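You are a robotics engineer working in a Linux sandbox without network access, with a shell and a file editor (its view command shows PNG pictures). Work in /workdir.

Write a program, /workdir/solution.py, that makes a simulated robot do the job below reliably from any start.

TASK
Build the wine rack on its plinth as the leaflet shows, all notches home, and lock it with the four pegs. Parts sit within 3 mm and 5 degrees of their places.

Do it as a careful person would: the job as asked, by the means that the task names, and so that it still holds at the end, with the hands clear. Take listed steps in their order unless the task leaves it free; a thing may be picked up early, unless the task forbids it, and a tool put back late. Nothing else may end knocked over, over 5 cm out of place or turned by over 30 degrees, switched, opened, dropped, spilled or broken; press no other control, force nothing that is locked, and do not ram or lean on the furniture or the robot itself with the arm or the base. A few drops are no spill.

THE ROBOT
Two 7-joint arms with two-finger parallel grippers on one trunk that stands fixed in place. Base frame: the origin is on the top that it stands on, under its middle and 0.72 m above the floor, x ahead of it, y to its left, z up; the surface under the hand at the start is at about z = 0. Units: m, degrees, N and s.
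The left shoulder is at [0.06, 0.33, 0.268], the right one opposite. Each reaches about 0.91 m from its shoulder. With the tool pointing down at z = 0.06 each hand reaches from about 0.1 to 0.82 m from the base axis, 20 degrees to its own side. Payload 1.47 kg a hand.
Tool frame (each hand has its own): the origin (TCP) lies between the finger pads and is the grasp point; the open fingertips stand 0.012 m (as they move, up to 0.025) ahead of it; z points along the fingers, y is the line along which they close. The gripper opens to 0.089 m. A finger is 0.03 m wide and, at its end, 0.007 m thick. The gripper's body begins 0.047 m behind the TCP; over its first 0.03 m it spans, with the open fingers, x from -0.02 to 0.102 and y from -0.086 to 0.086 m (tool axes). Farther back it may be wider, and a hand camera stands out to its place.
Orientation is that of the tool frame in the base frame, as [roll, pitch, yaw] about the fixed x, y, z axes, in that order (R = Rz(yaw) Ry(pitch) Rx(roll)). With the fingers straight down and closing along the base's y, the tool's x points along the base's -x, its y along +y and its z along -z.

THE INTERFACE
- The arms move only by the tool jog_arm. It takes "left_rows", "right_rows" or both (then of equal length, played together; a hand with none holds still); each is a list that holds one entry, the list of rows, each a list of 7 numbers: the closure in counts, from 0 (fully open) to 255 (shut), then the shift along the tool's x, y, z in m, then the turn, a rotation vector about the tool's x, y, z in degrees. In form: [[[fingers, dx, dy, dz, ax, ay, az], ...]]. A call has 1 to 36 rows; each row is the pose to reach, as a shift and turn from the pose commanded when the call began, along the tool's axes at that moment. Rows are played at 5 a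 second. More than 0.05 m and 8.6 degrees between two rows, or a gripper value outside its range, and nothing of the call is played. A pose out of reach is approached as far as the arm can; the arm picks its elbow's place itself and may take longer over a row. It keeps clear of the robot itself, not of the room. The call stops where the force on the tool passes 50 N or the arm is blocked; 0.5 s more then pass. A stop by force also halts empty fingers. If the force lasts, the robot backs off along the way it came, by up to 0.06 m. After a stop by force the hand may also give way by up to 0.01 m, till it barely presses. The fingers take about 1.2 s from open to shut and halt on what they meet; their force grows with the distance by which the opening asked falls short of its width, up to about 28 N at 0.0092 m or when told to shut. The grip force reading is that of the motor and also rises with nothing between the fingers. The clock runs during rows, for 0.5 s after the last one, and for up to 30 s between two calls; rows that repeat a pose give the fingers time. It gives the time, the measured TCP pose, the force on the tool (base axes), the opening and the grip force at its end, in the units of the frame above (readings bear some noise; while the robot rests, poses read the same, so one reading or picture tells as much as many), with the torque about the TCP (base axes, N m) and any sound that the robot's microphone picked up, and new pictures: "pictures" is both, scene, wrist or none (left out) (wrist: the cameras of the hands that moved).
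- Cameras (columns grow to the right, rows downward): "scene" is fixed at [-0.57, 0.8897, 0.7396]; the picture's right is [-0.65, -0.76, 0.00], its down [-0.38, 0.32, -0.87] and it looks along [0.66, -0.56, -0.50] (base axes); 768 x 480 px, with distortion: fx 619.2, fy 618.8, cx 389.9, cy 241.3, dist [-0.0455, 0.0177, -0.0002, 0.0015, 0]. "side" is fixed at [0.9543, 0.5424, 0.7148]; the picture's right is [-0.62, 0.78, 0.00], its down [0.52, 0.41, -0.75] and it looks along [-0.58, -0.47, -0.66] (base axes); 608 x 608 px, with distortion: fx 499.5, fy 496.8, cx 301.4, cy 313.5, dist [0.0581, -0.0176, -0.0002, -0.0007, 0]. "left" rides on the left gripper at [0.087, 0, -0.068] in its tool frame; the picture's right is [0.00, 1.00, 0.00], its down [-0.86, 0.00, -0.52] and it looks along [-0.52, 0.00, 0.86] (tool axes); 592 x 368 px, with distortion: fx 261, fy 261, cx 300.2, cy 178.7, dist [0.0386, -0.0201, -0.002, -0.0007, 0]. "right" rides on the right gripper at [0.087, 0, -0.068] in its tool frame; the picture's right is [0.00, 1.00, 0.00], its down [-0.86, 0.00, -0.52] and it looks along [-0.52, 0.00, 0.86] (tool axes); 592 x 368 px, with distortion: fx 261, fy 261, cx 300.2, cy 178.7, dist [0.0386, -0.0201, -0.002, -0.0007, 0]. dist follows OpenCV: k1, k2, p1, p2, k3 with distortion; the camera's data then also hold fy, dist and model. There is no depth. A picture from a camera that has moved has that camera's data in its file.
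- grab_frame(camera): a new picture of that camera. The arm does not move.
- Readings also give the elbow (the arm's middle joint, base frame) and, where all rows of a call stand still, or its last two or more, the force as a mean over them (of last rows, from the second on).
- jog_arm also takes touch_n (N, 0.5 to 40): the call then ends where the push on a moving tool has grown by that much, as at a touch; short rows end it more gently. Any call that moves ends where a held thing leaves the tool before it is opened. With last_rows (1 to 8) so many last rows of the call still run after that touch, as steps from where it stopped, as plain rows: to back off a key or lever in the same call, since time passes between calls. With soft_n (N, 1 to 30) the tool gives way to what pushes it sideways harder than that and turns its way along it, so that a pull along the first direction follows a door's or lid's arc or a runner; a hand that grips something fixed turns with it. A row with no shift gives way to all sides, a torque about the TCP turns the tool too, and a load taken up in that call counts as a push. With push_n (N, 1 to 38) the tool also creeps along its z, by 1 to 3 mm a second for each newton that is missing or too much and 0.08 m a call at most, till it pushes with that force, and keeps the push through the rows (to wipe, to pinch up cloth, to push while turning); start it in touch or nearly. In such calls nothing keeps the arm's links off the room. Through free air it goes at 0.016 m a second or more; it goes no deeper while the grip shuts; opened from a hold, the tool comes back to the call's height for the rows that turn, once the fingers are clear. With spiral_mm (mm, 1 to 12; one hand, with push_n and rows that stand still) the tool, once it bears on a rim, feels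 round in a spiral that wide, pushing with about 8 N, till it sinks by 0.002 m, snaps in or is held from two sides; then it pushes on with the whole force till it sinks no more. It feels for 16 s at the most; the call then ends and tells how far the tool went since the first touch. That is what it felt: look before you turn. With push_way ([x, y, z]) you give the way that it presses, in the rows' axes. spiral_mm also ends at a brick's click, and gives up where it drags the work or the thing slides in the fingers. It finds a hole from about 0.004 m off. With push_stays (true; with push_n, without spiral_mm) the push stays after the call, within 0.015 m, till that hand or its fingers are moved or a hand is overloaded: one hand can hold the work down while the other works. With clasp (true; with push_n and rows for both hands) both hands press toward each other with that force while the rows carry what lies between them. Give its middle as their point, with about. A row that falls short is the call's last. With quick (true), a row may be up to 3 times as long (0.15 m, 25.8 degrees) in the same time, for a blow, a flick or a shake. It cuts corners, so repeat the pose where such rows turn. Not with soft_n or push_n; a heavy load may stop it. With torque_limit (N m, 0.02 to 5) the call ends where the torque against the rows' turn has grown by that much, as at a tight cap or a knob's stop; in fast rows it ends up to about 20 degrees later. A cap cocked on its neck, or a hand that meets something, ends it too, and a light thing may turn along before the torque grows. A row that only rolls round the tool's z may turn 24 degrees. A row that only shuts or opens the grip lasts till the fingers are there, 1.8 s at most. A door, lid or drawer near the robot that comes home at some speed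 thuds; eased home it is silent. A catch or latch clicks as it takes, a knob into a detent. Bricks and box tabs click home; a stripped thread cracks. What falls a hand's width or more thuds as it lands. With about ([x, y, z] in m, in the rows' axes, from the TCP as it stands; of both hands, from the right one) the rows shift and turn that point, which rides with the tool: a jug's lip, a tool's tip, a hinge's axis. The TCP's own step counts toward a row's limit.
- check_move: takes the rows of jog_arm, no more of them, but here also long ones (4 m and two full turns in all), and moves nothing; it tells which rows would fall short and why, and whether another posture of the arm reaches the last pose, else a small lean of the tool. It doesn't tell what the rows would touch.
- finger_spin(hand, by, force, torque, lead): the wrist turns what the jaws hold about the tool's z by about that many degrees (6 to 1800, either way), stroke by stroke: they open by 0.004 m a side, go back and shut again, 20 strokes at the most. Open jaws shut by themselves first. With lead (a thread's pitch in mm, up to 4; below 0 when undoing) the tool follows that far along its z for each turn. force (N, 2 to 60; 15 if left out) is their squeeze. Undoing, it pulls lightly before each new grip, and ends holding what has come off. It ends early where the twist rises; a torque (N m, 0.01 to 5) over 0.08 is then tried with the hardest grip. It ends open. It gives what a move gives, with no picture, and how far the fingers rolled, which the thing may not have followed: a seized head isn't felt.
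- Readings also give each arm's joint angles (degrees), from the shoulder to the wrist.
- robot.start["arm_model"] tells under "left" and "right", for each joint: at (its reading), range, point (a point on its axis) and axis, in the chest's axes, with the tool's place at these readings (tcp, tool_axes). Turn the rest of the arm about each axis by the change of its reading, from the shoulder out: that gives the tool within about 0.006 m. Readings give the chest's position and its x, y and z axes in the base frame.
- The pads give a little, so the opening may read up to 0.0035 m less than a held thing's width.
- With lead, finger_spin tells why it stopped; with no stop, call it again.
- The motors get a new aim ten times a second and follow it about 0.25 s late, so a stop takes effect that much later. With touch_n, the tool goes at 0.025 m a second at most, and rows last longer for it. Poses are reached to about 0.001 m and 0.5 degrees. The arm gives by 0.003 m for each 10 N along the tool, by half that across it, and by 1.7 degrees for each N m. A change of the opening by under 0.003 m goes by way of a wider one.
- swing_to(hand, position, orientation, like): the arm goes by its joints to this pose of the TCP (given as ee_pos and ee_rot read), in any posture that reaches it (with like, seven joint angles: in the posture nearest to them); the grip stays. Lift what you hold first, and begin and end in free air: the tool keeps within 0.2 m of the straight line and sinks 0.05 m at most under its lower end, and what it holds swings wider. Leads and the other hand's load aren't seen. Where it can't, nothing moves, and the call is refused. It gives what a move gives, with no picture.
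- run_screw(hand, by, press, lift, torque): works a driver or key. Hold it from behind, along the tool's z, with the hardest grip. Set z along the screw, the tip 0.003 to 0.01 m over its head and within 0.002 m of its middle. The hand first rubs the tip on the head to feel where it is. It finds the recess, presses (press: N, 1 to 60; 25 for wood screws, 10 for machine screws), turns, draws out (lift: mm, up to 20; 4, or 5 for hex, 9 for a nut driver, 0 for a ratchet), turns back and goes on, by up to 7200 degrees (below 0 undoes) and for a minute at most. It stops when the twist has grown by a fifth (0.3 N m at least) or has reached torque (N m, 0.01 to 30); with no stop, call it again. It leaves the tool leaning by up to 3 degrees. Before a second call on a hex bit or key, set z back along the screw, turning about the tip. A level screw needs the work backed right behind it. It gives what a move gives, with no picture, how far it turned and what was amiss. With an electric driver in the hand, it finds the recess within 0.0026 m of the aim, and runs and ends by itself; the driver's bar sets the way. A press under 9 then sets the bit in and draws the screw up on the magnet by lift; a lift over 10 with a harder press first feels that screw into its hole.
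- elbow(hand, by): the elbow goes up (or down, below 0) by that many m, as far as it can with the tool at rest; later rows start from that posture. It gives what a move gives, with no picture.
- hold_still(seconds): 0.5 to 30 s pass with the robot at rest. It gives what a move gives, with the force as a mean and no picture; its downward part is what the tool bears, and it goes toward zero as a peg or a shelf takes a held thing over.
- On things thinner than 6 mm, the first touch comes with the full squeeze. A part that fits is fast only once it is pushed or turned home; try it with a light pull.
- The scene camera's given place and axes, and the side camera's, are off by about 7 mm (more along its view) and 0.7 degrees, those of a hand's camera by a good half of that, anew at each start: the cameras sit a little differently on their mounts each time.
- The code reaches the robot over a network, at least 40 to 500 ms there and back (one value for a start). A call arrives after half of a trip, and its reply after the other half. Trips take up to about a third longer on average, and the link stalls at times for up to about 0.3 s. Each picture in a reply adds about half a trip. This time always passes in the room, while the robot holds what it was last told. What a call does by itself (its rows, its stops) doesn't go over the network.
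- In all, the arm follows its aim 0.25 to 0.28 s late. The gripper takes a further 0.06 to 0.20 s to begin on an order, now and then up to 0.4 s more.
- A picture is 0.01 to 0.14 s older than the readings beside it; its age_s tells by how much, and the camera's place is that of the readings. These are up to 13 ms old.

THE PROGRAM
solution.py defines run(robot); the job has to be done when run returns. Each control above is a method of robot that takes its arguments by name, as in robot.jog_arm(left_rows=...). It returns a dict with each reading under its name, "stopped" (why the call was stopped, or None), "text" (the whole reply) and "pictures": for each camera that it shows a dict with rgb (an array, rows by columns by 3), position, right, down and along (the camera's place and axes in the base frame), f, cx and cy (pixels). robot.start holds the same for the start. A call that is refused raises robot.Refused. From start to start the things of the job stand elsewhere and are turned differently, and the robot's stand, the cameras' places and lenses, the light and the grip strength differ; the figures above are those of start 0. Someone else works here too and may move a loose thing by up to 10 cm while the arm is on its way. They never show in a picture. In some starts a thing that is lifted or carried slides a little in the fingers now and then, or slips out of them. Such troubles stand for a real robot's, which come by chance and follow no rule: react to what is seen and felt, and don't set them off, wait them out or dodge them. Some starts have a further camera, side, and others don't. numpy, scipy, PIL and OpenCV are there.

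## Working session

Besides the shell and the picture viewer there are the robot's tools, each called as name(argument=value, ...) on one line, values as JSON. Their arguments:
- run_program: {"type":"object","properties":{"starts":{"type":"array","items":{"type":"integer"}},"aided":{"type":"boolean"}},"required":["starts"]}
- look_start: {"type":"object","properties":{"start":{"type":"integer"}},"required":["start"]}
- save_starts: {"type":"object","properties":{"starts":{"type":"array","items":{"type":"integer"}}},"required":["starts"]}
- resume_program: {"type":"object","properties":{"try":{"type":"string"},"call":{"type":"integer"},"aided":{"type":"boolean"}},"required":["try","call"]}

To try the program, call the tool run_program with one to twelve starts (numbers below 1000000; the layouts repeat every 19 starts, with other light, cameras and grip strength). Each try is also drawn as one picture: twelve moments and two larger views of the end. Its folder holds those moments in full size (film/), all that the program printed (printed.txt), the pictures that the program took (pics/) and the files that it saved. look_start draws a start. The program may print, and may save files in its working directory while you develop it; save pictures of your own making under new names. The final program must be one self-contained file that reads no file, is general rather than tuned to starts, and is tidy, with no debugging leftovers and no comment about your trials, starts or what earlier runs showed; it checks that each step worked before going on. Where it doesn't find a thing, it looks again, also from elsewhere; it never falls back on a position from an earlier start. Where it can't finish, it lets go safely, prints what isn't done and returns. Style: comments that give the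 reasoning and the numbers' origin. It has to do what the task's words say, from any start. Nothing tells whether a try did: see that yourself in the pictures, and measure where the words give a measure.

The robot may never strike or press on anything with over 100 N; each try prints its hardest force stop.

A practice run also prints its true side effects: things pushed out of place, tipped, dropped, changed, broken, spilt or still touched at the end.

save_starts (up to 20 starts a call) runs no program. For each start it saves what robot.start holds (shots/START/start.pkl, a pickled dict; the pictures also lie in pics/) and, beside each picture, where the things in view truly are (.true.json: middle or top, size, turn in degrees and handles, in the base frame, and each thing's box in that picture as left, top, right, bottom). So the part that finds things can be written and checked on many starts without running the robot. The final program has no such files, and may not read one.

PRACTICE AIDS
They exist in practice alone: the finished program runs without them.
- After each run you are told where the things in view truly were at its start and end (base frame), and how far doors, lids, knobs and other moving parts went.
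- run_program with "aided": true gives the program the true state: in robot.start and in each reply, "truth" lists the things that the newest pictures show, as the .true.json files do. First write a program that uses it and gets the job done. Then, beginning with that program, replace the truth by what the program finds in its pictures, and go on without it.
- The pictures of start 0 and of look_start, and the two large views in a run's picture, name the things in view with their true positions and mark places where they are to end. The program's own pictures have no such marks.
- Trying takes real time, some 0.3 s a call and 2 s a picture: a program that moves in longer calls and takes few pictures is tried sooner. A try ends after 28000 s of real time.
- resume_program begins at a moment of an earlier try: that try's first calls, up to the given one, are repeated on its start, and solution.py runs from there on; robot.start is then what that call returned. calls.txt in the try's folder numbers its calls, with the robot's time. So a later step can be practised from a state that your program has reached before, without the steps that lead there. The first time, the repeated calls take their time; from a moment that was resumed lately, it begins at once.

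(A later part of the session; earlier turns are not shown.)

```bash
cd /workdir && cat src/70_plan.py
```

```text
# ---------------------------------------------------------------- how to take a thing and where to put it

# `before` and `after` are the tool's pose in the thing's frame before and after the fingers have shut: a thing that
# is gripped askew turns into line with the pads. `gap` is the opening to come with, `width` that on the thing.
Grip = collections.namedtuple("Grip", "cost before after gap width")
Pick = collections.namedtuple("Pick", "hand body grip approach back lift rise")
Put = collections.namedtuple("Put", "target postures gap")

PAD = 0.015  # half a finger's width
# How high over a part's lower side the fingertips stay: over the table, and for a runner over its 7 mm groove.
TIP_HEIGHT = {RAIL: 0.005, RUNNER: 0.010, BAR: 0.007, PANEL: 0.073}


def top_at(shape, x):
    return shape.boxes[abs(shape.boxes[:, 0].mean(1) - x) <= np.ptp(shape.boxes[:, 0], axis=1) / 2, 2, 1].max()


@functools.lru_cache(None)
def board_grips(shape, raised):
    """Grips from above on a standing part, the best first.

    Pitch, along the part, lengthens the reach for nothing. Roll does so too, but tips the part toward the hand,
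    for which there is little room between the lugs of a holder (`raised`)."""
    places = {0: 0, 0.0445: 1.5, 0.0891: 3, 0.125: 7} if shape is RAIL else {0: 0, 0.016: 0.7, 0.032: 2, 0.048: 6}
    rolls = (0,) if shape is PANEL else (0, 6, 12) if raised else (0, 10, 18, 26, 34)
    grips = []
    for x, roll, pitch, flip, gap in itertools.product(
            {s * x for x in places for s in (-1, 1)}, {s * r for r in rolls for s in (-1, 1)},
            (0, 12, 24, 36, 48, -12, -24, -36), (0, 180), (0.030, 0.023, 0.019)):
        top, opening = top_at(shape, x), gap + 0.02 * abs(sind(roll))
        tips = max(TIP_HEIGHT[shape], top - 0.033, 0.003 + (opening / 2 + 0.007) * abs(sind(roll))) + PAD * abs(sind(pitch))
        if top - tips < 0.011:
            continue
        pivot = flat(x, 0, (top + tips) / 2, flip)
        hold = shift(z=(tips - top) / 2) @ DOWN @ turn(Y, pitch) @ shift(z=-tip_ahead(THICK))
        cost = places[abs(x)] + (abs(pitch) / 18) ** 1.5 + (pitch < 0) + abs(roll) / 3 + ((0.030 - gap) / 0.006) ** 2
        grips.append(Grip(cost + 0.15 / (top - tips) * 0.2, pivot @ turn(X, roll) @ hold, pivot @ hold, opening, THICK))
    return sorted(grips, key=lambda grip: grip.cost)


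@functools.lru_cache(None)
def odd_grips(shape):
    """Grips for when the usual ones find no room: on a part that leans or lies, or beside the partition."""
    half, height, grips = shape.high[0], shape.high[2], []
    lug = half - (RAIL_SPAN if shape is RAIL else SIDE_SPAN) - NOTCH_WIDTH / 2

    def add(cost, point, inward, closing, width, spare, depth, pitches, aside=0.0, rolls=(0,)):
        """The fingers come `inward` at a point of the surface, till their lowest corner is at `depth`."""
        frame = pose(point, np.c_[np.cross(closing, inward), closing, inward]) @ shift(z=depth / 2)
        for pitch, roll, flip in itertools.product(pitches, rolls, (0, 180)):
            hold = shift(aside, 0, depth / 2 - PAD * abs(sind(pitch))) @ turn(Y, pitch) @ flat(0, 0, -tip_ahead(width), flip)
            grips.append(Grip(cost + abs(pitch) / 12 + abs(roll) / 4 + 0.05 / depth, frame @ turn(X, roll) @ hold, frame @ hold,
                              width + spare + 0.014 * abs(sind(roll)), width))

    for end, face in itertools.product((-1, 1), repeat=2):
        edge, inward = height * (face > 0), -face * Z
        for x in end * np.array((0, 0.0445, 0.0891, 0.132, 0.164) if shape is RAIL else (0, 0.022, 0.044, 0.078))[int(end < 0):]:
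            top, lever = top_at(shape, x), 60 * abs(x)
            for depth, spare in itertools.product((0.026, 0.016, 0.009), (0.014, 0.006)):  # across the thickness
                add(12 + lever + 0.03 / spare, (x, 0, top * (face > 0)), inward, Y, THICK, spare, depth, (0, 20, -20, 40, -40))
            if shape is not PANEL and abs(x) < half - 0.035:  # across the height; a pad's edges meet a scallop 3 mm up
                top += 0.003 * (top < height)
                for spare in (0.016, 0.008):
                    add(18 + abs(lever - 3) + 0.03 / spare, (x, face * THICK / 2, top / 2), -face * Y, Z, top, spare, 0.011,
                        (0, 15, -15, 30, -30), rolls=(0, 15, -15))
        for depth in (0.026, 0.012):  # across the thickness, from an end
            add(24, (end * half, 0, height / 2 + face * max(height / 2 - 0.02, 0)), -end * X, Y, THICK, 0.01, depth, (0, 30, -30))
        if shape.distance(np.array([end * (half - lug - 0.005), 0, edge]) + 0.005 * inward) > 0:
            # A finger goes into a notch, and the two pinch the lug between that and the part's end.
            x = end * (half - lug / 2)
            for aside, pitch in itertools.product((0, 0.011, -0.011), (0, 15, -15, 30, -30)):
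                add(26 + 200 * abs(aside), (x, 0, edge), inward, X, lug, 0.0055, 0.0088 + 0.006 * abs(sind(pitch)), [pitch], aside)
            for side, pitch in itertools.product((-1, 1), (0, 18, -10)):
                add(28, (x, side * THICK / 2, edge), -side * Y, face * side * -X, lug, 0.0055, 0.0105, [pitch],
                    0.0062 + 0.01 * max(sind(pitch), 0))
    return grips


def peg_grips(peg):
    """Grips across a peg's head, the best first.

    The lowest corner of the pads goes up to 6.5 mm below the head's middle, which is 8.5 mm over the table, and the
    head into the middle of the pads' width at that height. For the sake of reach or room the pads may close askew,
    on the head's two rims. That is firm enough to carry the peg to a better place."""
    axis, head = peg.pose[:3, 2], apply(peg.pose, 0.006 * Z)
    lying, heading, to_peg = axis[2] < 0.6, math.degrees(math.atan2(axis[1], axis[0])), inverse(peg.pose)
    grips = []
    for yaw, roll in itertools.product(range(0, 360, 12), (0, 7, -7, 13, -13) if lying else (0, 12, -12, 24, -24)):
        frame = flat(*head, heading + yaw) @ turn(X, roll) @ DOWN
        skew = abs(math.degrees(math.asin(frame[:3, 1] @ axis)))
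        if skew > (50 if lying else 6):
            continue
        for pitch, gap in itertools.product((0, 12, 24, 36, 48, -12, -24), (0.034, 0.027)):
            deepest = min(0.0065, 0.007 - lying * (gap / 2 + 0.007) * abs(sind(roll)))
            for depth in (deepest, deepest - 0.0025):
                if depth > 0.002:
                    inward = min(depth / math.tan(2 * math.radians(max(abs(pitch), 1))), PAD)
                    side = np.sign(pitch)
                    tool = frame @ shift(-side * inward, 0, depth) @ turn(Y, pitch) @ shift(side * PAD, 0, -tip_ahead(0.018))
                    cost = (abs(pitch) / 15) ** 1.5 + abs(roll) / 7 + (skew > 6) * (9 + skew / 6) + 2 * (gap < 0.03)
                    grips.append(Grip(cost + 0.02 / depth - 3, to_peg @ tool, to_peg @ tool, gap, 2 * PEG_RADIUS))
    return sorted(grips, key=lambda grip: grip.cost)


def firm(shape, hold):
    """Whether a hold (the tool's pose in the thing's frame) will do for building in, and not just for carrying."""
    if shape is PEG:
        return abs(hold[2, 1]) < sind(8)
    # From farther out, the arm's half degree moves a rail's far notch by over 2 mm. A lug bears only the lightest part.
    return from_above(shape, hold) and abs(hold[0, 3]) < 0.11 and (shape is RUNNER or abs(hold[1, 1]) > 0.7)


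def from_above(shape, hold):
    """Whether the hand is over a thing when that is put down as it should rest."""
    return (laid(shape, stance(shape), inverse(hold)) @ hold)[2, 2] < -0.55


def tumbled(body):
    """Whether a part does something other than stand on the table or in a holder."""
    return body.shape in LAYERS and (body.pose[2, 2] < cosd(6) or body.pose[2, 3] > 0.014)


# `slot` is a part's pose in the plinth's frame. It first meets its seat `entry` above that and is let go at `release`.
Place = collections.namedtuple("Place", "number layer shape slot entry release")


def rack_places():
    """All places in the leaflet's order. Each joint takes up the depth of two notches."""
    places, z = [], GROOVE_FLOOR
    for layer, shape in enumerate(LAYERS):
        slots = [flat(0, s * SIDE_SPAN, z, 0) if shape is RAIL else flat(s * RAIL_SPAN, 0, z, 90) for s in (-1, 1)]
        places += [(layer, shape, slot, 2 * NOTCH_DEPTH if layer else PLINTH_TOP - z, 0.0) for slot in slots]
        z += shape.high[2] - 2 * NOTCH_DEPTH
    # A peg is let go 16 mm short of home, when it is through the bar and the pads are still clear of that.
    places += [(len(LAYERS), PEG, slot @ shift(s * SIDE_SPAN, 0, BAR.high[2]), PEG_SHAFT, 0.016) for slot in slots for s in (-1, 1)]
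    return [Place(number, *place) for number, place in enumerate(places)]


PLACES = rack_places()
HOVER = 0.028  # over the first touch: the room kept on the way, and a little more


def stance(shape):
    """How a thing rests on the table: a part stands, a peg lies on the rim of its head and on its tip."""
    return shift(z=0.0089) @ turn(Y, 82.5) if shape is PEG else np.eye(4)


class Planner(Watcher):
    """Finds grips and postures for taking a thing and putting it somewhere."""

    def __init__(self, robot):
        super().__init__(robot)
        self.caught = {}  # parts that held on when lifted, and the end by which they did

    def snug(self, hand, tools, gap, near=None, skip=()):
        """Postures for tool poses close to things, or None if the arm doesn't reach or the hand doesn't fit.

        All balls are grown by about a quarter, which leaves 1 mm at the pads and 14 mm at the arm."""
        balls, arm = hand_balls(gap), self.arms[hand]
        wrists = apply_all(tools, -arm.length * Z[None])[:, 0]
        if np.linalg.norm(wrists - arm.shoulder, axis=1).max() > 0.72:  # 0.645 of arm and 0.076 of the wrist's crank
            return None
        centres, radii = apply_all(tools, balls[:, :3]), balls[:, 3] * 1.27
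        if self.gaps(centres, radii, skip).min() < 0 or between_balls(centres, radii, self.fixed[hand]).min() < 0:
            return None
        for first in sorted(arm.postures(tools[0]), key=lambda q: abs(q[4]) if near is None else abs(q - near).sum())[:2]:
            postures = self.line_postures(hand, tools, first)
            if postures is None or any(h == hand and abs(postures - q).max(1).min() < 12 for h, q in self.shunned):
                continue
            if self.clearance(hand, postures, gap, skip=skip, grow=1.27).min() >= 0:
                return postures
        return None

    def plan_pick(self, hand, body, grip):
        """Comes in along the fingers, and lifts till the thing is clear of its neighbours."""
        at, load = body.pose @ grip.before, (body, inverse(grip.after))
        if self.snug(hand, [at], grip.gap) is None:
            return None
        for back in (0.075, 0.11, 0.15):
            approach = self.snug(hand, [at @ shift(z=-d) for d in np.linspace(0, back, round(back / 0.018) + 1)], grip.gap)
            if approach is None:
                return None
            if self.clearance(hand, approach[-1], grip.gap)[0] > 0.02:
                break
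        else:
            return None
        outline = apply(body.pose, body.shape.balls[:, :3])
        tops = [apply(b.pose, box_corners(b.shape.boxes))[..., 2].max() for b in self.bodies
                if b is not body and b.base is None and b.shape in KIT and b.shape is not LEAFLET and b.distance(outline).min() < 0.05]
        height = max([0.02] + tops) + 0.035 - outline[:, 2].min()
        around = [body] + [b for b in self.all(BLOCK) if body.shape is PEG]  # a peg may stand in a hole of the block
        inward = unit((self.arms[hand].shoulder - at[:3, 3]) * (1, 1, 0))
        for rise in (height * Z, height * Z + 0.02 * inward, height * Z - 0.02 * inward, 0.6 * height * Z,
                     0.01 * Z - back * at[:3, 2]):
            tools = [shift(*(rise * share)) @ at for share in np.linspace(0, 1, 6)]
            lift = self.snug(hand, tools[1:], grip.width, approach[0], [body])
            if lift is None:
                continue
            carried = self.gaps(apply_all([t @ load[1] for t in tools[1:]], body.shape.balls[:, :3]), body.shape.balls[:, 3], around)
            if carried.min() > -0.003 and self.clearance(hand, lift[-1], grip.width, load)[0] > 0.015:
                return Pick(hand, body, grip, approach[::-1], back, lift, rise)
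        return None

    def plan_put(self, hand, load, target, above, near=None):
        """Comes straight down from `above`, opens and leaves along the fingers."""
        body, in_hand = load
        at, by_lug = target @ inverse(in_hand), body.shape is not PEG and abs(in_hand[1, 0]) > 0.7
        width = 0.018 if by_lug or body.shape is PEG else THICK
        down = self.snug(hand, [shift(z=z) @ at for z in (0, above / 2, above)], width, near, [body])
        if down is None or self.clearance(hand, down[-1], width, load)[0] < 0.008:
            return None
        for gap in (width + 0.006,) if by_lug else (width + 0.016, width + 0.008):
            away = self.snug(hand, [at @ shift(z=-d) for d in (0, 0.03, 0.06)], gap, down[0], [body])
            if away is not None:
                return Put(target, np.vstack([down[::-1], away]), gap)
        return None

    def best_put(self, hand, load, targets, above):
        """Of several places, or turns of one, the one with the least contorted arm."""
        options = [(self.arms[hand].posture(shift(z=above) @ target @ inverse(load[1])), target) for target in targets]
        options = sorted((option for option in options if option[0] is not None), key=lambda option: strain(option[0]))
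        return next(filter(None, (self.plan_put(hand, load, target, above) for _, target in options)), None)

    def picks(self, bodies):
        """All ways to take one of some things, the best grips first."""
        options = []
        for body in bodies:
            grips = peg_grips(body) if body.shape is PEG else board_grips(body.shape, body.pose[2, 3] > 0.0045)
            if body.shape is RUNNER or tumbled(body):
                grips = [g for g in grips + odd_grips(body.shape) if body.pose[2, :3] @ g.before[:3, 2] < -0.3]
            if body in self.caught:  # pulled from anywhere else, it would only tilt and jam harder
                end = apply(inverse(body.pose), self.caught[body])[0]
                grips = [grip._replace(cost=grip.cost + 200 * abs(grip.after[0, 3] - end)) for grip in grips]
            options += [(hand, body, grip) for hand in HANDS for grip in grips]
        return sorted(options, key=lambda option: option[2].cost)

    def plan_move(self, bodies, targets, above):
        """The easiest pick of one of the things with which one of the targets can be reached, or None."""
        puts, found, worst = {}, [], np.inf
        for hand, body, grip in self.picks([body for body in bodies if body not in self.caught]):
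            if grip.cost > worst or len(found) > 7:
                break
            key = hand, grip.after.round(4).tobytes()
            pick = puts.get(key, True) and firm(body.shape, grip.after) and self.plan_pick(hand, body, grip)
            if pick and key not in puts:
                puts[key] = self.best_put(hand, (body, inverse(grip.after)), targets, above)
            if pick and puts[key]:
                found.append((grip.cost + strain(pick.approach[-1]) + strain(puts[key].postures[0]), pick))
                worst = min(worst, found[-1][0] - 0.5)
        return min(found, key=lambda item: item[0])[1] if found else None

    def spots(self, body, near):
        """Free places on the table for a thing to wait, the handiest first. Each is a list of its turns there."""
        grid = apply(self.bench.pose, [(x, y, 0) for x in np.arange(-0.6, 0.61, 0.04) for y in np.arange(-0.32, 0.33, 0.04)])
        reach = np.array([np.linalg.norm((grid - arm.shoulder)[:, :2], axis=1) for arm in self.arms.values()])
        awkward = np.maximum(abs(reach - 0.46) - 0.14, 0)  # from 0.32 to 0.60 m a hand can take any turn
        merit = awkward.min(0) + 0.3 * awkward.max(0) + 0.05 * np.linalg.norm(grid - near, axis=1)
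        from_rack = self.plinth.distance(grid + 0.01 * Z)
        merit += np.maximum(0.16 - from_rack, 0)  # the finished rack is as tall as the hand and wrist are long
        balls = body.shape.balls
        taken = []
        for point in grid[np.argsort(merit)]:
            if all(np.linalg.norm(point - other_point) > 0.06 for other_point in taken):
                turns = [flat(*point[:2], 0, yaw) @ stance(body.shape) for yaw in range(0, 360, 30)]
                centres = apply_all(turns, balls[:, :3])
                free = self.gaps(centres, balls[:, 3], (body, self.bench)) > 0.03
                free &= between_balls(centres, balls[:, 3], self.fixed["left"]) > 0.06
                free &= (abs(apply(inverse(self.bench.pose), centres)[..., :2]) < (0.61, 0.35)).all((1, 2))
                if free.any():
                    taken.append(point)
                    yield [where for where, ok in zip(turns, free) if ok]

    def plan_wait(self, body, holds, useful):
        """One of some holds (hand, pose in it), a pose on the table that passes the test `useful`, and the put there."""
        for turns in itertools.islice(self.spots(body, body.middle), 25):
            tests = 0
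            for where in turns:
                for hand, in_hand in holds:
                    put = self.plan_put(hand, (body, in_hand), laid(body.shape, where, in_hand), 0.06)
                    if put and strain(put.postures[0]) < 2.5:
                        if useful(where):
                            return hand, in_hand, where, put
                        tests += 1
                        break
                if tests > 2:
                    break
        return None

    def plan_handover(self, hand, load):
        """Where in the air the other hand can take a part from this one by a usual grip, or None.

        Gives the postures with which this hand then backs off, the other's grip, and its postures on the way in."""
        body, taker, hold = load[0], other(hand), inverse(load[1])
        giving, taking = hand_balls(0.04), hand_balls(0.03)
        giving, options = np.c_[apply(hold, giving[:, :3]), giving[:, 3]], []
        for grip in board_grips(body.shape, False):
            if grip.gap == 0.03 and firm(body.shape, grip.after):
                centres = apply_all([grip.after @ shift(z=-d) for d in (0, 0.04)], taking[:, :3])
                tips, rest = (between_balls(centres[:, part], taking[part, 3], giving).min() for part in (taking[:, 3] < 0.01, taking[:, 3] >= 0.01))
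                if tips > 0.015 and rest > 0.035:
                    options.append((grip.cost - 100 * min(rest, 0.07), grip))
        # Low down and off the rack, so that nothing comes to harm should the part fall.
        points = np.array(list(itertools.product((0.3, 0.38, 0.46, 0.54), (0, 0.1, -0.1, 0.2, -0.2), (0.1, 0.17, 0.25, 0.33, 0.42))))
        points = points[(abs(apply(inverse(self.bench.pose), points)[:, :2]) < (0.55, 0.3)).all(1)]
        merit = points[:, 2] + 0.3 * abs(points[:, 1]) + np.maximum(0.15 - self.plinth.distance(points * (1, 1, 0)), 0)
        for point in points[np.argsort(merit)]:
            for _, grip in sorted(options, key=lambda option: option[0])[:6]:
                tilts = [turn(X, tilt) for tilt in range(0, 360, 15)]
                tilt = min(tilts, key=lambda t: max((t @ hold)[2, 2], (t @ grip.after)[2, 2]))  # both hands point down
                for yaw in range(0, 360, 30):
                    where = flat(*point, yaw) @ tilt @ shift(*-(hold + grip.after)[:3, 3] / 2)
                    out = self.snug(hand, [where @ hold @ shift(z=-d) for d in (0, 0.045, 0.09)], 0.04, skip=[body])
                    if out is None or strain(out[0]) > 2 or self.clearance(hand, out[0], 0.04, load)[0] < 0.025:
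                        continue
                    back = self.snug(taker, [where @ grip.after @ shift(z=-d) for d in (0, 0.045, 0.09)], grip.gap, skip=[body])
                    if back is None or strain(back[0]) > 2 or self.clearance(taker, back, grip.gap, skip=[body]).min() < 0.025:
                        continue
                    (mine, radii, on_arm), (theirs, _, _) = self.balls(hand, out, 0.04), self.balls(taker, back, 0.04)
                    pairs = ((mine, theirs[0]), (theirs, mine[0]))
                    if all(between_balls(a[:, :on_arm], radii[:on_arm], np.c_[b, radii]).min() > 0.05 for a, b in pairs):
                        return out, grip, back[::-1]
        return None


def laid(shape, where, in_hand):
    """The pose in which a thing is let go to rest at `where`: 2 mm higher, or as much as keeps the pads off the table.

    A peg may be rolled at will, so the hand is made as upright as can be."""
    if shape is not PEG:
        return shift(z=0.002) @ where
    down, fingers = -where[2, :3], in_hand[2, :3]  # both in the peg's axes
    target = where @ turn(Z, math.degrees(math.atan2(down[1], down[0]) - math.atan2(fingers[1], fingers[0])))
    lowest = apply(target @ inverse(in_hand), box_corners(finger_boxes(0.034)[:2]))[..., 2].min()
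    return shift(z=np.clip(0.003 - lowest, 0.002, 0.015)) @ target


def strain(q):
    """How awkward a posture is: elbow stretched or folded, forearm rolled, wrist straight, last joint near its end."""
    return max(45 - q[3], q[3] - 150, 0) / 10 + abs(q[4]) / 90 + max(35 - abs(q[5]), 0) / 15 + max(abs(q[6]) - 140, 0) / 20
```

```bash
cd /workdir && cat src/80_work.py src/85_build.py
```

```text
# ---------------------------------------------------------------- taking and putting

IN_PADS = play(4, 0.3, 4, 0.4, 3, 0.4)  # in the tool's axes: a thing may slide and turn between the pads, no more
SHIFTED = play(1, 1, 0.4, 0.1, 0.1, 0.3)  # the plinth, which is loose
SEATED = play(0.4, 0.4, 0.3, 0.4, 0.1, 0.2)  # what the play in the notches allows
HOME = 0.002  # a part counts as home within this; on a notch's edge it stands 10 mm higher


class Worker(Planner):
    """Takes things and puts them down or into the rack, checking each step."""

    def __init__(self, robot):
        super().__init__(robot)
        self.built = {}  # number of a place: the body in it

    def sagged(self, hand):
        """Poses to which a part in a hand may have slid down or swung between the pads."""
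        if not self.held[hand] or self.held[hand][0].shape is PEG:
            return []
        body, pads = self.held[hand][0], self.tool(hand) @ shift(z=0.015)
        down = unit(-pads[2, :3] * (1, 0, 1))
        return [pads @ shift(*(down * way)) @ turn(Y, angle) @ inverse(pads) @ body.pose
                for angle in (0, 5, -5, 11, -11, 18, -18) for way in (0, 0.007, 0.014, 0.021, 0.028)][1:]

    def grasp(self, hand, body, grip, weights):
        """Comes in on a thing in stages, looking at it before each, and shuts the fingers on it."""
        self.views, giver = [], other(hand)
        for distances, options in (((0.05,), {"pace": 0.015}), ((0.018, 0), {"pace": 0.005, "touch_n": 5})):
            self.look(hand)
            if not self.measure(body, self.views, weights, 9, self.sagged(giver)):
                raise Trouble("the %s is not where it was" % body)
            if self.held[giver]:
                self.held[giver] = body, inverse(self.tool(giver)) @ body.pose
            at = body.pose @ grip.before
            stopped = self.creep(hand, at, -at[:3, 2], distances, **options)
        self.note("  down", stopped, inverse(at) @ self.tool(hand), self.force(hand))
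        if apart(at, self.tool(hand))[0] > 0.003:
            self.shunned.append((hand, self.joints(hand)))
            raise Trouble("the fingers did not get to the %s: %s" % (body, stopped))
        self.step(hand, gap=0, rest=1)
        miss = untwist(inverse(at) @ self.tool(hand))
        self.note("  shut", self.gap(hand), self.last[hand + "_grip_force"], twist(miss), self.force(hand))
        if abs(self.gap(hand) - grip.width) > 0.005:
            self.shunned.append((hand, self.joints(hand)))
            self.step(hand, gap=grip.gap, rest=1)
            raise Trouble("the fingers did not shut on the %s" % body)
        # The pads bring the thing into their middle plane; within that plane it stays where it was.
        self.held[hand], self.views = (body, inverse(grip.after @ twist(miss * (1, 0, 1, 0, 1, 0)))), []

    def ready(self, hand, gap):
        """Gives an empty hand an opening, where there is room for that."""
        self.withdraw(hand)
        if abs(self.gap(hand) - gap) > 0.002:
            self.step(hand, gap=gap)

    def take(self, pick):
        hand, body, grip = pick[:3]
        self.note("take", hand, body, grip.cost, grip.before, grip.gap, body.pose)
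        self.ready(hand, grip.gap)
        self.go(hand, pick.approach[0], then=[*pick.approach, *pick.lift])
        try:
            self.grasp(hand, body, grip, resting(body))
        except Trouble:
            self.lose(body)
            raise
        self.lift(pick)

    def hand_over(self, hand, out, grip, approach):
        """Holds a part out, has the other hand take it, and backs off."""
        body, taker = self.held[hand][0], other(hand)
        self.note("hand over", hand, out[0], approach[0], grip.after)
        self.ready(taker, grip.gap)
        self.go(hand, out[0], then=out)
        self.go(taker, approach[0], yields=False)
        try:
            self.grasp(taker, body, grip, play(4, 4, 4, 4, 3, 3))
        except Trouble:
            self.shunned.append((taker, approach[0]))
            self.line(taker, self.arms[taker].forward(approach[0])[0], pace=0.015)
            raise
        self.held[hand] = None
        self.step(hand, gap=self.gap(hand) + 0.008, rest=1)
        self.note("  given", self.force(hand), self.force(taker), self.torque(taker))
        self.step(hand, shift(z=-0.09), pace=0.015)

    def lift(self, pick):
        """Lifts by feel. No part weighs over 2 N, so more pull or a strong torque means that it is caught on something.

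        It is then put back, to be pulled off from right over the catch. A notch that sits on a holder's lug takes 14 N."""
        hand, body, start = pick.hand, pick.body, self.tool(pick.hand)
        freeing = self.caught.pop(body, None) is not None
        for rise in (0.012 * unit(pick.rise), pick.rise):
            stopped = self.line(hand, shift(*rise) @ start, pace=0.005, touch_n=22 if freeing else 7)
            tipping = self.torque(hand) @ body.pose[:3, 1]
            self.note("  lift", stopped, self.gap(hand), self.force(hand), tipping)
            if not freeing and abs(tipping) > 0.35 or stopped not in (None, "out of reach"):
                break
        else:
            return
        self.line(hand, start, pace=0.005, touch_n=25)
        self.release(hand, pick.grip.gap)
        self.lose(body)
        self.caught[body] = apply(body.pose, np.sign(tipping) * body.shape.high[0] * X)
        raise Trouble("the %s is caught on something" % body)

    def align(self, hand, place, slot, watched):
        """Measures the held thing and its seat in the same pictures, so that the cameras' errors drop out."""
        body, in_hand = self.held[hand]
        views = [self.look(other(hand))] if watched else []
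        views.append(self.look(hand))
        if not self.measure(self.plinth, views, SHIFTED):
            self.lose(self.plinth)
            raise Trouble("the rack is not where it was")
        weights = about(IN_PADS, in_hand)
        self.measure(body, views[:1], weights, 12, self.sagged(hand))
        if not self.measure(body, views, weights, 5) and body.shape is not PEG:  # the fingers may hide most of a peg
            raise Trouble("the %s is not seen in the hand" % body.shape.name)
        self.held[hand] = body, inverse(views[-1].tool) @ body.pose
        self.note("  in hand", in_hand, self.held[hand][1])
        return self.seat(place, slot, views)

    def seat(self, place, slot, views):
        """Where a thing has to go: the plinth's groove, the notches of the two parts under it, or a bar's hole."""
        seat = self.plinth.pose @ slot
        offsets = []
        for number in [p.number for p in PLACES if p.layer == place.layer - 1]:
            part = self.built[number]
            planned = part.pose
            span = RAIL_SPAN if part.shape is RAIL else SIDE_SPAN
            notch = min(((s * span, 0, part.shape.high[2]) for s in (-1, 1)), key=lambda n: np.linalg.norm(apply(planned, n) - seat[:3, 3]))
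            if place.shape is not PEG or np.linalg.norm(apply(planned, notch) - seat[:3, 3]) < 0.03:
                self.measure(part, views, SEATED, 4)
                offsets.append([apply(inverse(seat) @ where, notch) for where in (planned, part.pose)])
                part.pose = planned
        if not offsets:
            return seat
        planned, found = np.moveaxis(offsets, 1, 0)
        yaw = math.degrees(np.ptp(planned[:, 0]) and np.diff(found[:, 1])[0] / np.diff(planned[:, 0])[0])
        return seat @ flat(*(found - planned).mean(0), yaw)

    def release(self, hand, gap, leave=True):
        body, in_hand = self.held[hand]
        body.pose, self.held[hand], self.views = self.tool(hand) @ in_hand, None, []
        self.step(hand, gap=gap, rest=1)
        if leave:
            self.step(hand, shift(z=-0.06), pace=0.015)

    def height(self, hand, seat):
        return (self.tool(hand) @ self.held[hand][1])[2, 3] - seat[2, 3]

    def log(self, tag, hand, seat, *more):
        self.note("  " + tag, inverse(seat) @ self.tool(hand) @ self.held[hand][1], self.force(hand), self.torque(hand), *more)

    def sink(self, hand, seat):
        """Lowers what the hand holds till it bears on something. Returns whether it is then home."""
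        way = self.tool(hand)[:3, :3].T @ Z * -(self.height(hand, seat) + 0.005)
        stopped = self.step(hand, pose(way), pace=0.002, touch_n=7)
        self.log("sink", hand, seat, bool(stopped))
        return self.height(hand, seat) < HOME

    def wiggle(self, hand, seat, radius):
        """Pushes down lightly and moves the thing about in a small loop, till the notches' lead-ins take it."""
        to_tool = inverse(self.tool(hand))
        centre = shift(z=self.height(hand, seat)) @ seat @ inverse(self.held[hand][1])
        loop = [shift(radius * cosd(a), radius * sind(a)) for a in range(0, 361, 45)] + [np.eye(4)] * 3
        stopped = self.jog(hand, [untwist(to_tool @ move @ centre) for move in loop], push_n=4, push_way=(-to_tool[:3, 2]).tolist())
        self.log("wiggle", hand, seat, stopped)

    def insert(self, hand, place, seat):
        self.creep(hand, seat @ inverse(self.held[hand][1]), Z, place.entry - place.release + np.array([0.014, 0.007, 0.002]), pace=0.006)
        self.log("creep", hand, seat)
        for radius in (0.001, 0.0018):
            if self.sink(hand, seat):
                return True
            self.wiggle(hand, seat, radius)
        return self.sink(hand, seat)

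    def fit_in(self, hand, place, put):
        body = self.held[hand][0]
        slot = inverse(self.plinth.pose) @ put.target
        self.note("fit", hand, place.shape.name, slot, put.postures[0])
        self.go(hand, put.postures[0], then=put.postures)
        end = 0 if body.shape is PEG else body.shape.high[0] - 0.02
        points = apply(put.target, [(x, 0, place.entry + 0.02 if end else -0.01) for x in (-end, end)])
        watched = self.stand_by(hand, points, self.tool(hand)[:3, 1], put.postures)
        self.note("  watched", watched, self.joints(other(hand)))
        for _ in range(3):
            seat = self.align(hand, place, slot, watched)
            if self.insert(hand, place, seat):
                break
            self.slide(hand, (place.entry - place.release + HOVER - self.height(hand, seat)) * Z, pace=0.008)
        else:
            raise Trouble("the %s does not go in" % body.shape.name)
        self.release(hand, put.gap, leave=body.shape is not PEG)
        body.base, body.on_base = self.plinth, shift(z=-place.release) @ slot
        self.built[place.number] = body
        felt = body.shape is PEG and self.press(hand, body)
        views = [self.look(h) for h in HANDS if watched or h == hand]
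        self.measure(self.plinth, views, SHIFTED)
        if not felt:
            self.check(place.number, views)
        else:
            before = body.pose; self.measure(body, views, play(2, 2, 8, 2, 3, 1), 12); body.pose = before

    def press(self, hand, peg):
        """Pushes a peg home with the lower edge of the shut fingers, 3 mm past the middle of its head.

        Returns whether they met it at the right height."""
        tool = self.tool(hand)
        edge = np.array([-math.copysign(PAD, tool[2, 0]), 0, tip_ahead(0)])
        over = apply(peg.pose, PEG_HEAD * Z) + 0.003 * tool[:3, 2] * (1, 1, 0)
        at = pose(over - tool[:3, :3] @ edge, tool[:3, :3])
        clear = at[2, 3] - tool[2, 3] + 0.022  # over the head, should it have stayed where it was let go
        self.slide(hand, clear * Z, pace=0.01)
        self.line(hand, shift(z=0.022) @ at, gap=0, pace=0.002, rest=2)
        stopped = self.line(hand, shift(z=-0.006) @ at, pace=0.002, touch_n=10)
        self.note("  press", stopped, inverse(at) @ self.tool(hand), (self.tool(hand) - at)[2, 3], self.force(hand))
        home = bool(stopped) and abs(self.tool(hand)[2, 3] - at[2, 3]) < 0.004
        self.slide(hand, 0.02 * Z, pace=0.01)
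        self.step(hand, shift(z=-0.05), gap=0.03, pace=0.015)
        return home

    def check(self, number, views):
        """Makes sure that a built part is home at both ends. If it isn't, it counts as loose again."""
        body = self.built[number]
        planned = body.pose
        seen = self.measure(body, views, play(2, 2, 8, 2, 3, 1), 12)
        ends = apply(inverse(planned) @ body.pose, np.outer((-1, 1), body.shape.high * X))
        if seen and abs(ends[:, 2]).max() < HOME + 0.0005:
            body.pose = planned
            return
        body.base, body.pose = None, body.pose
        del self.built[number]
        if not seen:
            self.lose(body)
        raise Trouble("the %s is not home" % body)

    def set_down(self, hand, where, put):
        """Lowers what the hand holds to rest at `where`, by feel, and looks at how it came to rest."""
        body = self.held[hand][0]
        self.note("set down", hand, body.shape.name, put.target)
        self.go(hand, put.postures[0], then=put.postures)
        at = put.target @ inverse(self.held[hand][1])
        stopped = self.creep(hand, at, Z, (0.02, -0.002), pace=0.004, touch_n=3)
        self.log("down", hand, put.target, stopped)
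        self.release(hand, put.gap)
        body.pose = where
        if not self.measure(body, [self.look(hand)], resting(body), 12):
            self.lose(body)
            raise Trouble("the %s is not where it was put" % body)


# ---------------------------------------------------------------- the job

class Builder(Worker):
    """Works through the leaflet one step at a time, each chosen from how things stand."""

    def __init__(self, robot):
        super().__init__(robot)
        self.peg_spots = []  # where a peg can still be taken when the rack stands

    def open_places(self):
        """The empty places of the lowest layer that has any."""
        empty = [place for place in PLACES if place.number not in self.built]
        return [place for place in empty if place.layer == empty[0].layer]

    def loose(self, shape):
        return [body for body in self.lying_about() if body.shape is shape and body.base is None]

    def targets(self, places):
        """The poses in which a part may be let go at some places, and from how high it comes."""
        turns = range(0, 360, 30) if places[0].shape is PEG else (0, 180)
        poses = [shift(z=p.release) @ self.plinth.pose @ p.slot @ turn(Z, a) for p in places for a in turns]
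        return poses, places[0].entry - places[0].release + HOVER

    @contextlib.contextmanager
    def finished(self):
        """Plans in the room as it will be when only the pegs are left."""
        bodies = self.bodies
        self.bodies = [b for b in bodies if b.shape not in LAYERS]
        self.bodies += [Body(p.shape, self.plinth.pose @ p.slot, self.plinth) for p in PLACES if p.shape is not PEG]
        try:
            yield
        finally:
            self.bodies = bodies

    def test_of_spots(self, shape):
        """A test of whether a thing that waits at some pose can be brought from there to its place."""
        places = [p for p in PLACES if p.shape is shape and p.number not in self.built]
        targets = self.targets([p for p in places if p.layer == places[0].layer])
        room = self.finished if shape is PEG else contextlib.nullcontext
        body, grips, tried = Body(shape, stance(shape)), [], set()
        with room():
            for hand, _, grip in self.picks([body]):
                key = hand, grip.after.round(4).tobytes()
                if firm(shape, grip.after) and key not in tried and len(grips) < 10:
                    if all(h != hand or apart(g.after, grip.after)[1] > 5 for h, g in grips):
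                        tried.add(key)
                        grips += [(hand, grip)] * bool(self.best_put(hand, (body, inverse(grip.after)), *targets))

        def useful(where):
            body.pose = where
            with room():
                return any(self.plan_pick(hand, body, grip) for hand, grip in grips)
        return useful

    def plan_relay(self, bodies):
        """A pick with which one of the things can be put where it is easier to get, or None."""
        for body in bodies:
            picks = []
            for hand, _, grip in self.picks([body]):
                fit_for = body.shape is not PEG or from_above(PEG, grip.after)
                if fit_for and all(p.hand != hand or apart(p.grip.before, grip.before)[1] > 25 for p in picks):
                    picks += filter(None, [self.plan_pick(hand, body, grip)])
                    if len(picks) > 4:
                        break
            holds = [(pick.hand, inverse(pick.grip.after)) for pick in picks]
            upright = [hold for hold in holds if from_above(body.shape, inverse(hold[1]))]
            wait = upright and self.plan_wait(body, upright, self.test_of_spots(body.shape))
            for pick, (hand, in_hand) in zip(picks, holds):
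                if in_hand is wait[1] if wait else body.shape is not PEG and self.plan_handover(hand, (body, in_hand)):
                    return pick
        return None

    def walled_in(self):
        """The pegs that the finished rack would keep the hands from."""
        pegs = []
        with self.finished():
            for peg in self.loose(PEG):
                if not any(apart(peg.pose, spot)[0] < 0.003 for spot in self.peg_spots):
                    if any(self.plan_pick(*option) for option in self.picks([peg]) if firm(PEG, option[2].after)):
                        self.peg_spots.append(peg.pose)
                    else:
                        pegs.append(peg)
        return pegs

    def deliver(self, hand):
        """Builds in what a hand holds or, if that can't be done now or with this grip, puts it down."""
        (body, in_hand), places = self.held[hand], self.open_places()
        ready = body.shape is places[0].shape and firm(body.shape, inverse(in_hand))
        put = ready and self.best_put(hand, self.held[hand], *self.targets(places))
        if put:
            place = min(places, key=lambda p: apart(self.plinth.pose @ p.slot, put.target)[0])
            return self.fit_in(hand, place, put)
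        upright = [(hand, in_hand)] * int(from_above(body.shape, inverse(in_hand)))
        wait = upright and self.plan_wait(body, upright, self.test_of_spots(body.shape))
        handover = not wait and body.shape is not PEG and self.plan_handover(hand, self.held[hand])
        if handover:
            return self.hand_over(hand, *handover)
        wait = wait or self.plan_wait(body, [(hand, in_hand)], lambda where: True)
        if wait is None:
            self.shunned = []
            raise Trouble("no place to put the %s down" % body.shape.name)
        return self.set_down(hand, *wait[2:])

    def in_the_way(self):
        """The loose things that have tumbled, and so may bear on others, or that lie on the plinth or the rack."""
        local = {body: apply(inverse(self.plinth.pose) @ body.pose, body.shape.balls[:, :3])
                 for shape in dict.fromkeys((*LAYERS, PEG)) for body in self.loose(shape)}
        return [body for body, points in local.items() if tumbled(body) or (abs(points[:, :2]) < PLINTH.high[:2]).all(1).any()]

    def advance(self):
        """Does the next thing that needs doing."""
        if self.lost:
            return self.search()
        for hand in HANDS:
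            if self.held[hand]:
                return self.deliver(hand)
        places = self.open_places()
        due, in_the_way = self.loose(places[0].shape), self.in_the_way()
        pick = self.plan_move([body for body in due if body in in_the_way], *self.targets(places))
        pick = pick or self.plan_relay(in_the_way) or places[0].shape is not PEG and self.plan_relay(self.walled_in())
        pick = pick or self.plan_move(due, *self.targets(places)) or self.plan_relay(due)
        if not pick:
            self.shunned = []
            raise Trouble("no way to bring a %s to its place" % places[0].shape.name)
        return self.take(pick)

    def build(self):
        """Goes on till all is built, or till one part has met with 10 setbacks or taken 30 steps."""
        most = steps = setbacks = 0
        while len(self.built) < len(PLACES):
            try:
                self.advance()
            except Trouble as trouble:
                setbacks += 1
                if setbacks >= 10:
                    raise
                print("Setback:", trouble)
            steps += 1
            if len(self.built) > most:
                most, steps, setbacks, self.shunned = len(self.built), 0, 0, []
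            if steps >= 30:
                raise Trouble("no headway")
```

```bash
cd /workdir && cat dev/x_common.py dev/x_build.py dev/x_drop.py dev/x_flat.py dev/log.sh; ls runs | tail -20
```

```text
import pickle,time,os,traceback
def desc(T):
    e=Rotation.from_matrix(T[:3,:3]).as_euler('xyz',degrees=True); return '(%.1f %.1f %.1f | %.2f %.2f %.2f)'%(*T[:3,3]*1000,*e)
LOG=open('log.txt','w',buffering=1)
def fmt(x):
    if isinstance(x,np.ndarray): return desc(x) if x.shape==(4,4) else np.array2string(x,precision=4,suppress_small=True)
    if isinstance(x,(float,np.floating)): return '%.3f'%x
    if isinstance(x,(tuple,list)): return '['+' '.join(fmt(a) for a in x)+']'
    return str(x)
class Counted:
    def __init__(s,r,n=0):
        s.r=r; s.n=n; s.Refused=r.Refused; s.start=dict(r.start)
    def __getattr__(s,name):
        if name.startswith('__'): raise AttributeError(name)
        f=getattr(s.r,name)
        def call(**kw):
            s.n+=1; return f(**kw)
        return call
def note(self,*w): LOG.write('%6.1f #%d %s\n'%(self.last['clock'],self.robot.n,' '.join(fmt(x) for x in w)))
Watcher.note=note
_trouble=Trouble.__init__
def _tinit(self,*a): LOG.write('       TROUBLE %s\n'%a); _trouble(self,*a)
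Trouble.__init__=_tinit
os.makedirs('views',exist_ok=True)
_look=Watcher.look
def look(self,hand):
    v=_look(self,hand); v.n=self.robot.n; v.hand=hand
    d={k:x for k,x in v.__dict__.items() if k not in('camera','smooth','_cells','free')}; d['free']=cv2.imencode('.png',v.free)[1]
    c=v.camera; d['cam']=(c.error,c.table,c.mount); d['bodies']=[(b.shape.name,b.pose) for b in self.bodies if b.shape.colour]
    d['last']={k:x for k,x in self.last.items() if k not in('pictures','text','arm_model')}
    d['held']={h:x and (self.bodies.index(x[0]),x[1]) for h,x in self.held.items()}
    pickle.dump(d,open('views/%03d.pkl'%v.n,'wb')); return v
Watcher.look=look
SHAPES={s.name:s for s in list(KIT)+[BENCH]}
class _P(pickle.Pickler):
    def __init__(s,f): super().__init__(f); s.objs=[]
    def persistent_id(s,o):
        if isinstance(o,Shape): return ('s',o.name)
        if isinstance(o,Place): return ('p',o.number)
        if isinstance(o,(Body,Camera)):
            if not any(o is x for x in s.objs): s.objs.append(o)
            return (type(o).__name__,[o is x for x in s.objs].index(True))
class _U(pickle.Unpickler):
    def __init__(s,f): super().__init__(f); s.objs={}
    def persistent_load(s,p):
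        if p[0]=='s': return SHAPES[p[1]]
        if p[0]=='p': return PLACES[p[1]]
        c=globals()[p[0]]; return s.objs.setdefault(p[1],c.__new__(c))
SKIP=('robot','arms','arm_balls','fixed','views','last')
def checkpoint(w):
    os.makedirs('cp',exist_ok=True)
    d={k:x for k,x in w.__dict__.items() if k not in SKIP}; d['last']={k:x for k,x in w.last.items() if k not in('pictures','arm_model')}
    with open('cp/%03d.pkl'%w.robot.n,'wb') as f:
        p=_P(f); p.dump(d); i=0
        while i<len(p.objs): p.dump(p.objs[i].__dict__); i+=1
    w.note('== checkpoint',len(w.built),'cpu',round(time.process_time()))
def restore(w,path):
    with open(path,'rb') as f:
        u=_U(f); d=u.load(); i=0
        while i<len(u.objs): x=u.load(); u.objs[i].__dict__.update(x); i+=1
    w.__dict__.update(d); w.views=[]; return w
def begin(robot,resume):
    if resume:
        r=Counted(robot,resume[1]); r.start=dict(pickle.load(open('/workdir/runs/%s/start.pkl'%resume[0],'rb')))
    else: r=Counted(robot)
    pickle.dump({k:x for k,x in r.start.items() if k!='pictures'},open('start.pkl','wb'))
    w=Builder(r)
    if resume: restore(w,'/workdir/runs/%s/cp/%03d.pkl'%tuple(resume))
    else: w.survey()
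    return w
RESUME=None
_advance=Builder.advance
def advance(self):
    checkpoint(self); return _advance(self)
Builder.advance=advance
def run(robot):
    w=begin(robot,RESUME)
    try: w.build()
    except Trouble as e: print('GAVE UP',e)
    checkpoint(w)
    print(len(w.built),w.last['clock'],round(time.process_time()))
def let_fall(w,hand):
    w.note('## DROP',hand,w.held[hand][0].shape.name,w.tool(hand)@w.held[hand][1])
    g=w.gap(hand); w.step(hand,gap=g+0.012,rest=1); w.step(hand,gap=0,rest=1)
    if w.held[hand]:
        w.step(hand,gap=g+0.012,rest=1); w.step(hand,shift(z=-0.04)); w.step(hand,gap=0,rest=1)
RESUME=None
def run(robot):
    w=begin(robot,RESUME); s=int(os.path.basename(os.getcwd()).split('start')[1]); rng=np.random.default_rng(s)
    def go_on(until):
        for i in range(14):
            if until(): return True
            checkpoint(w)
            try: w.advance()
            except Trouble as e: print('Setback',e)
    if s%19==10:
        go_on(lambda:len(w.built)>=2)
    for shape in [(PANEL,BAR),(RAIL,PANEL),(BAR,RAIL),(PANEL,RUNNER)][s%4]:
        try:
            pick=next(filter(None,(w.plan_pick(*o) for o in w.picks([b for b in w.loose(shape) if b.pose[2,3]>0.003]))))
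            w.take(pick); h,b=pick.hand,pick.body
            def puts():
                for turns in list(itertools.islice(w.spots(b,b.middle),8))[::1]:
                    for t in rng.permutation(turns):
                        for a in (35,-35):
                            yield w.plan_put(h,w.held[h],shift(z=0.04)@t@turn(X,a),0.03)
            w.go(h,next(filter(None,puts())).postures[2]); let_fall(w,h)
        except Trouble as e: print(e)
        ok=go_on(lambda:not w.lost and not any(w.held.values()) and not any(tumbled(x) for x in w.lying_about() if x.base is None))
        print(shape.name,ok,w.robot.n)
        if not ok: break
    checkpoint(w)
#!/bin/bash
# log.sh run [from-call] : log without the survey
awk -v n=${2:-0} '{c=$2; sub("#","",c)} /found/ && !on {next} /checkpoint/ {on=1} c+0>=n || /TROUBLE/' /workdir/runs/$1/log.txt | cut -c1-${3:-200}
018_start13
018_start14
018_start15
018_start16
018_start17
018_start18
018_start3
018_start4
018_start5
018_start9
019_start1
019_start12
019_start14
019_start16
019_start7
019_start9
020_start0
020_start1
020_start10
020_start7
```

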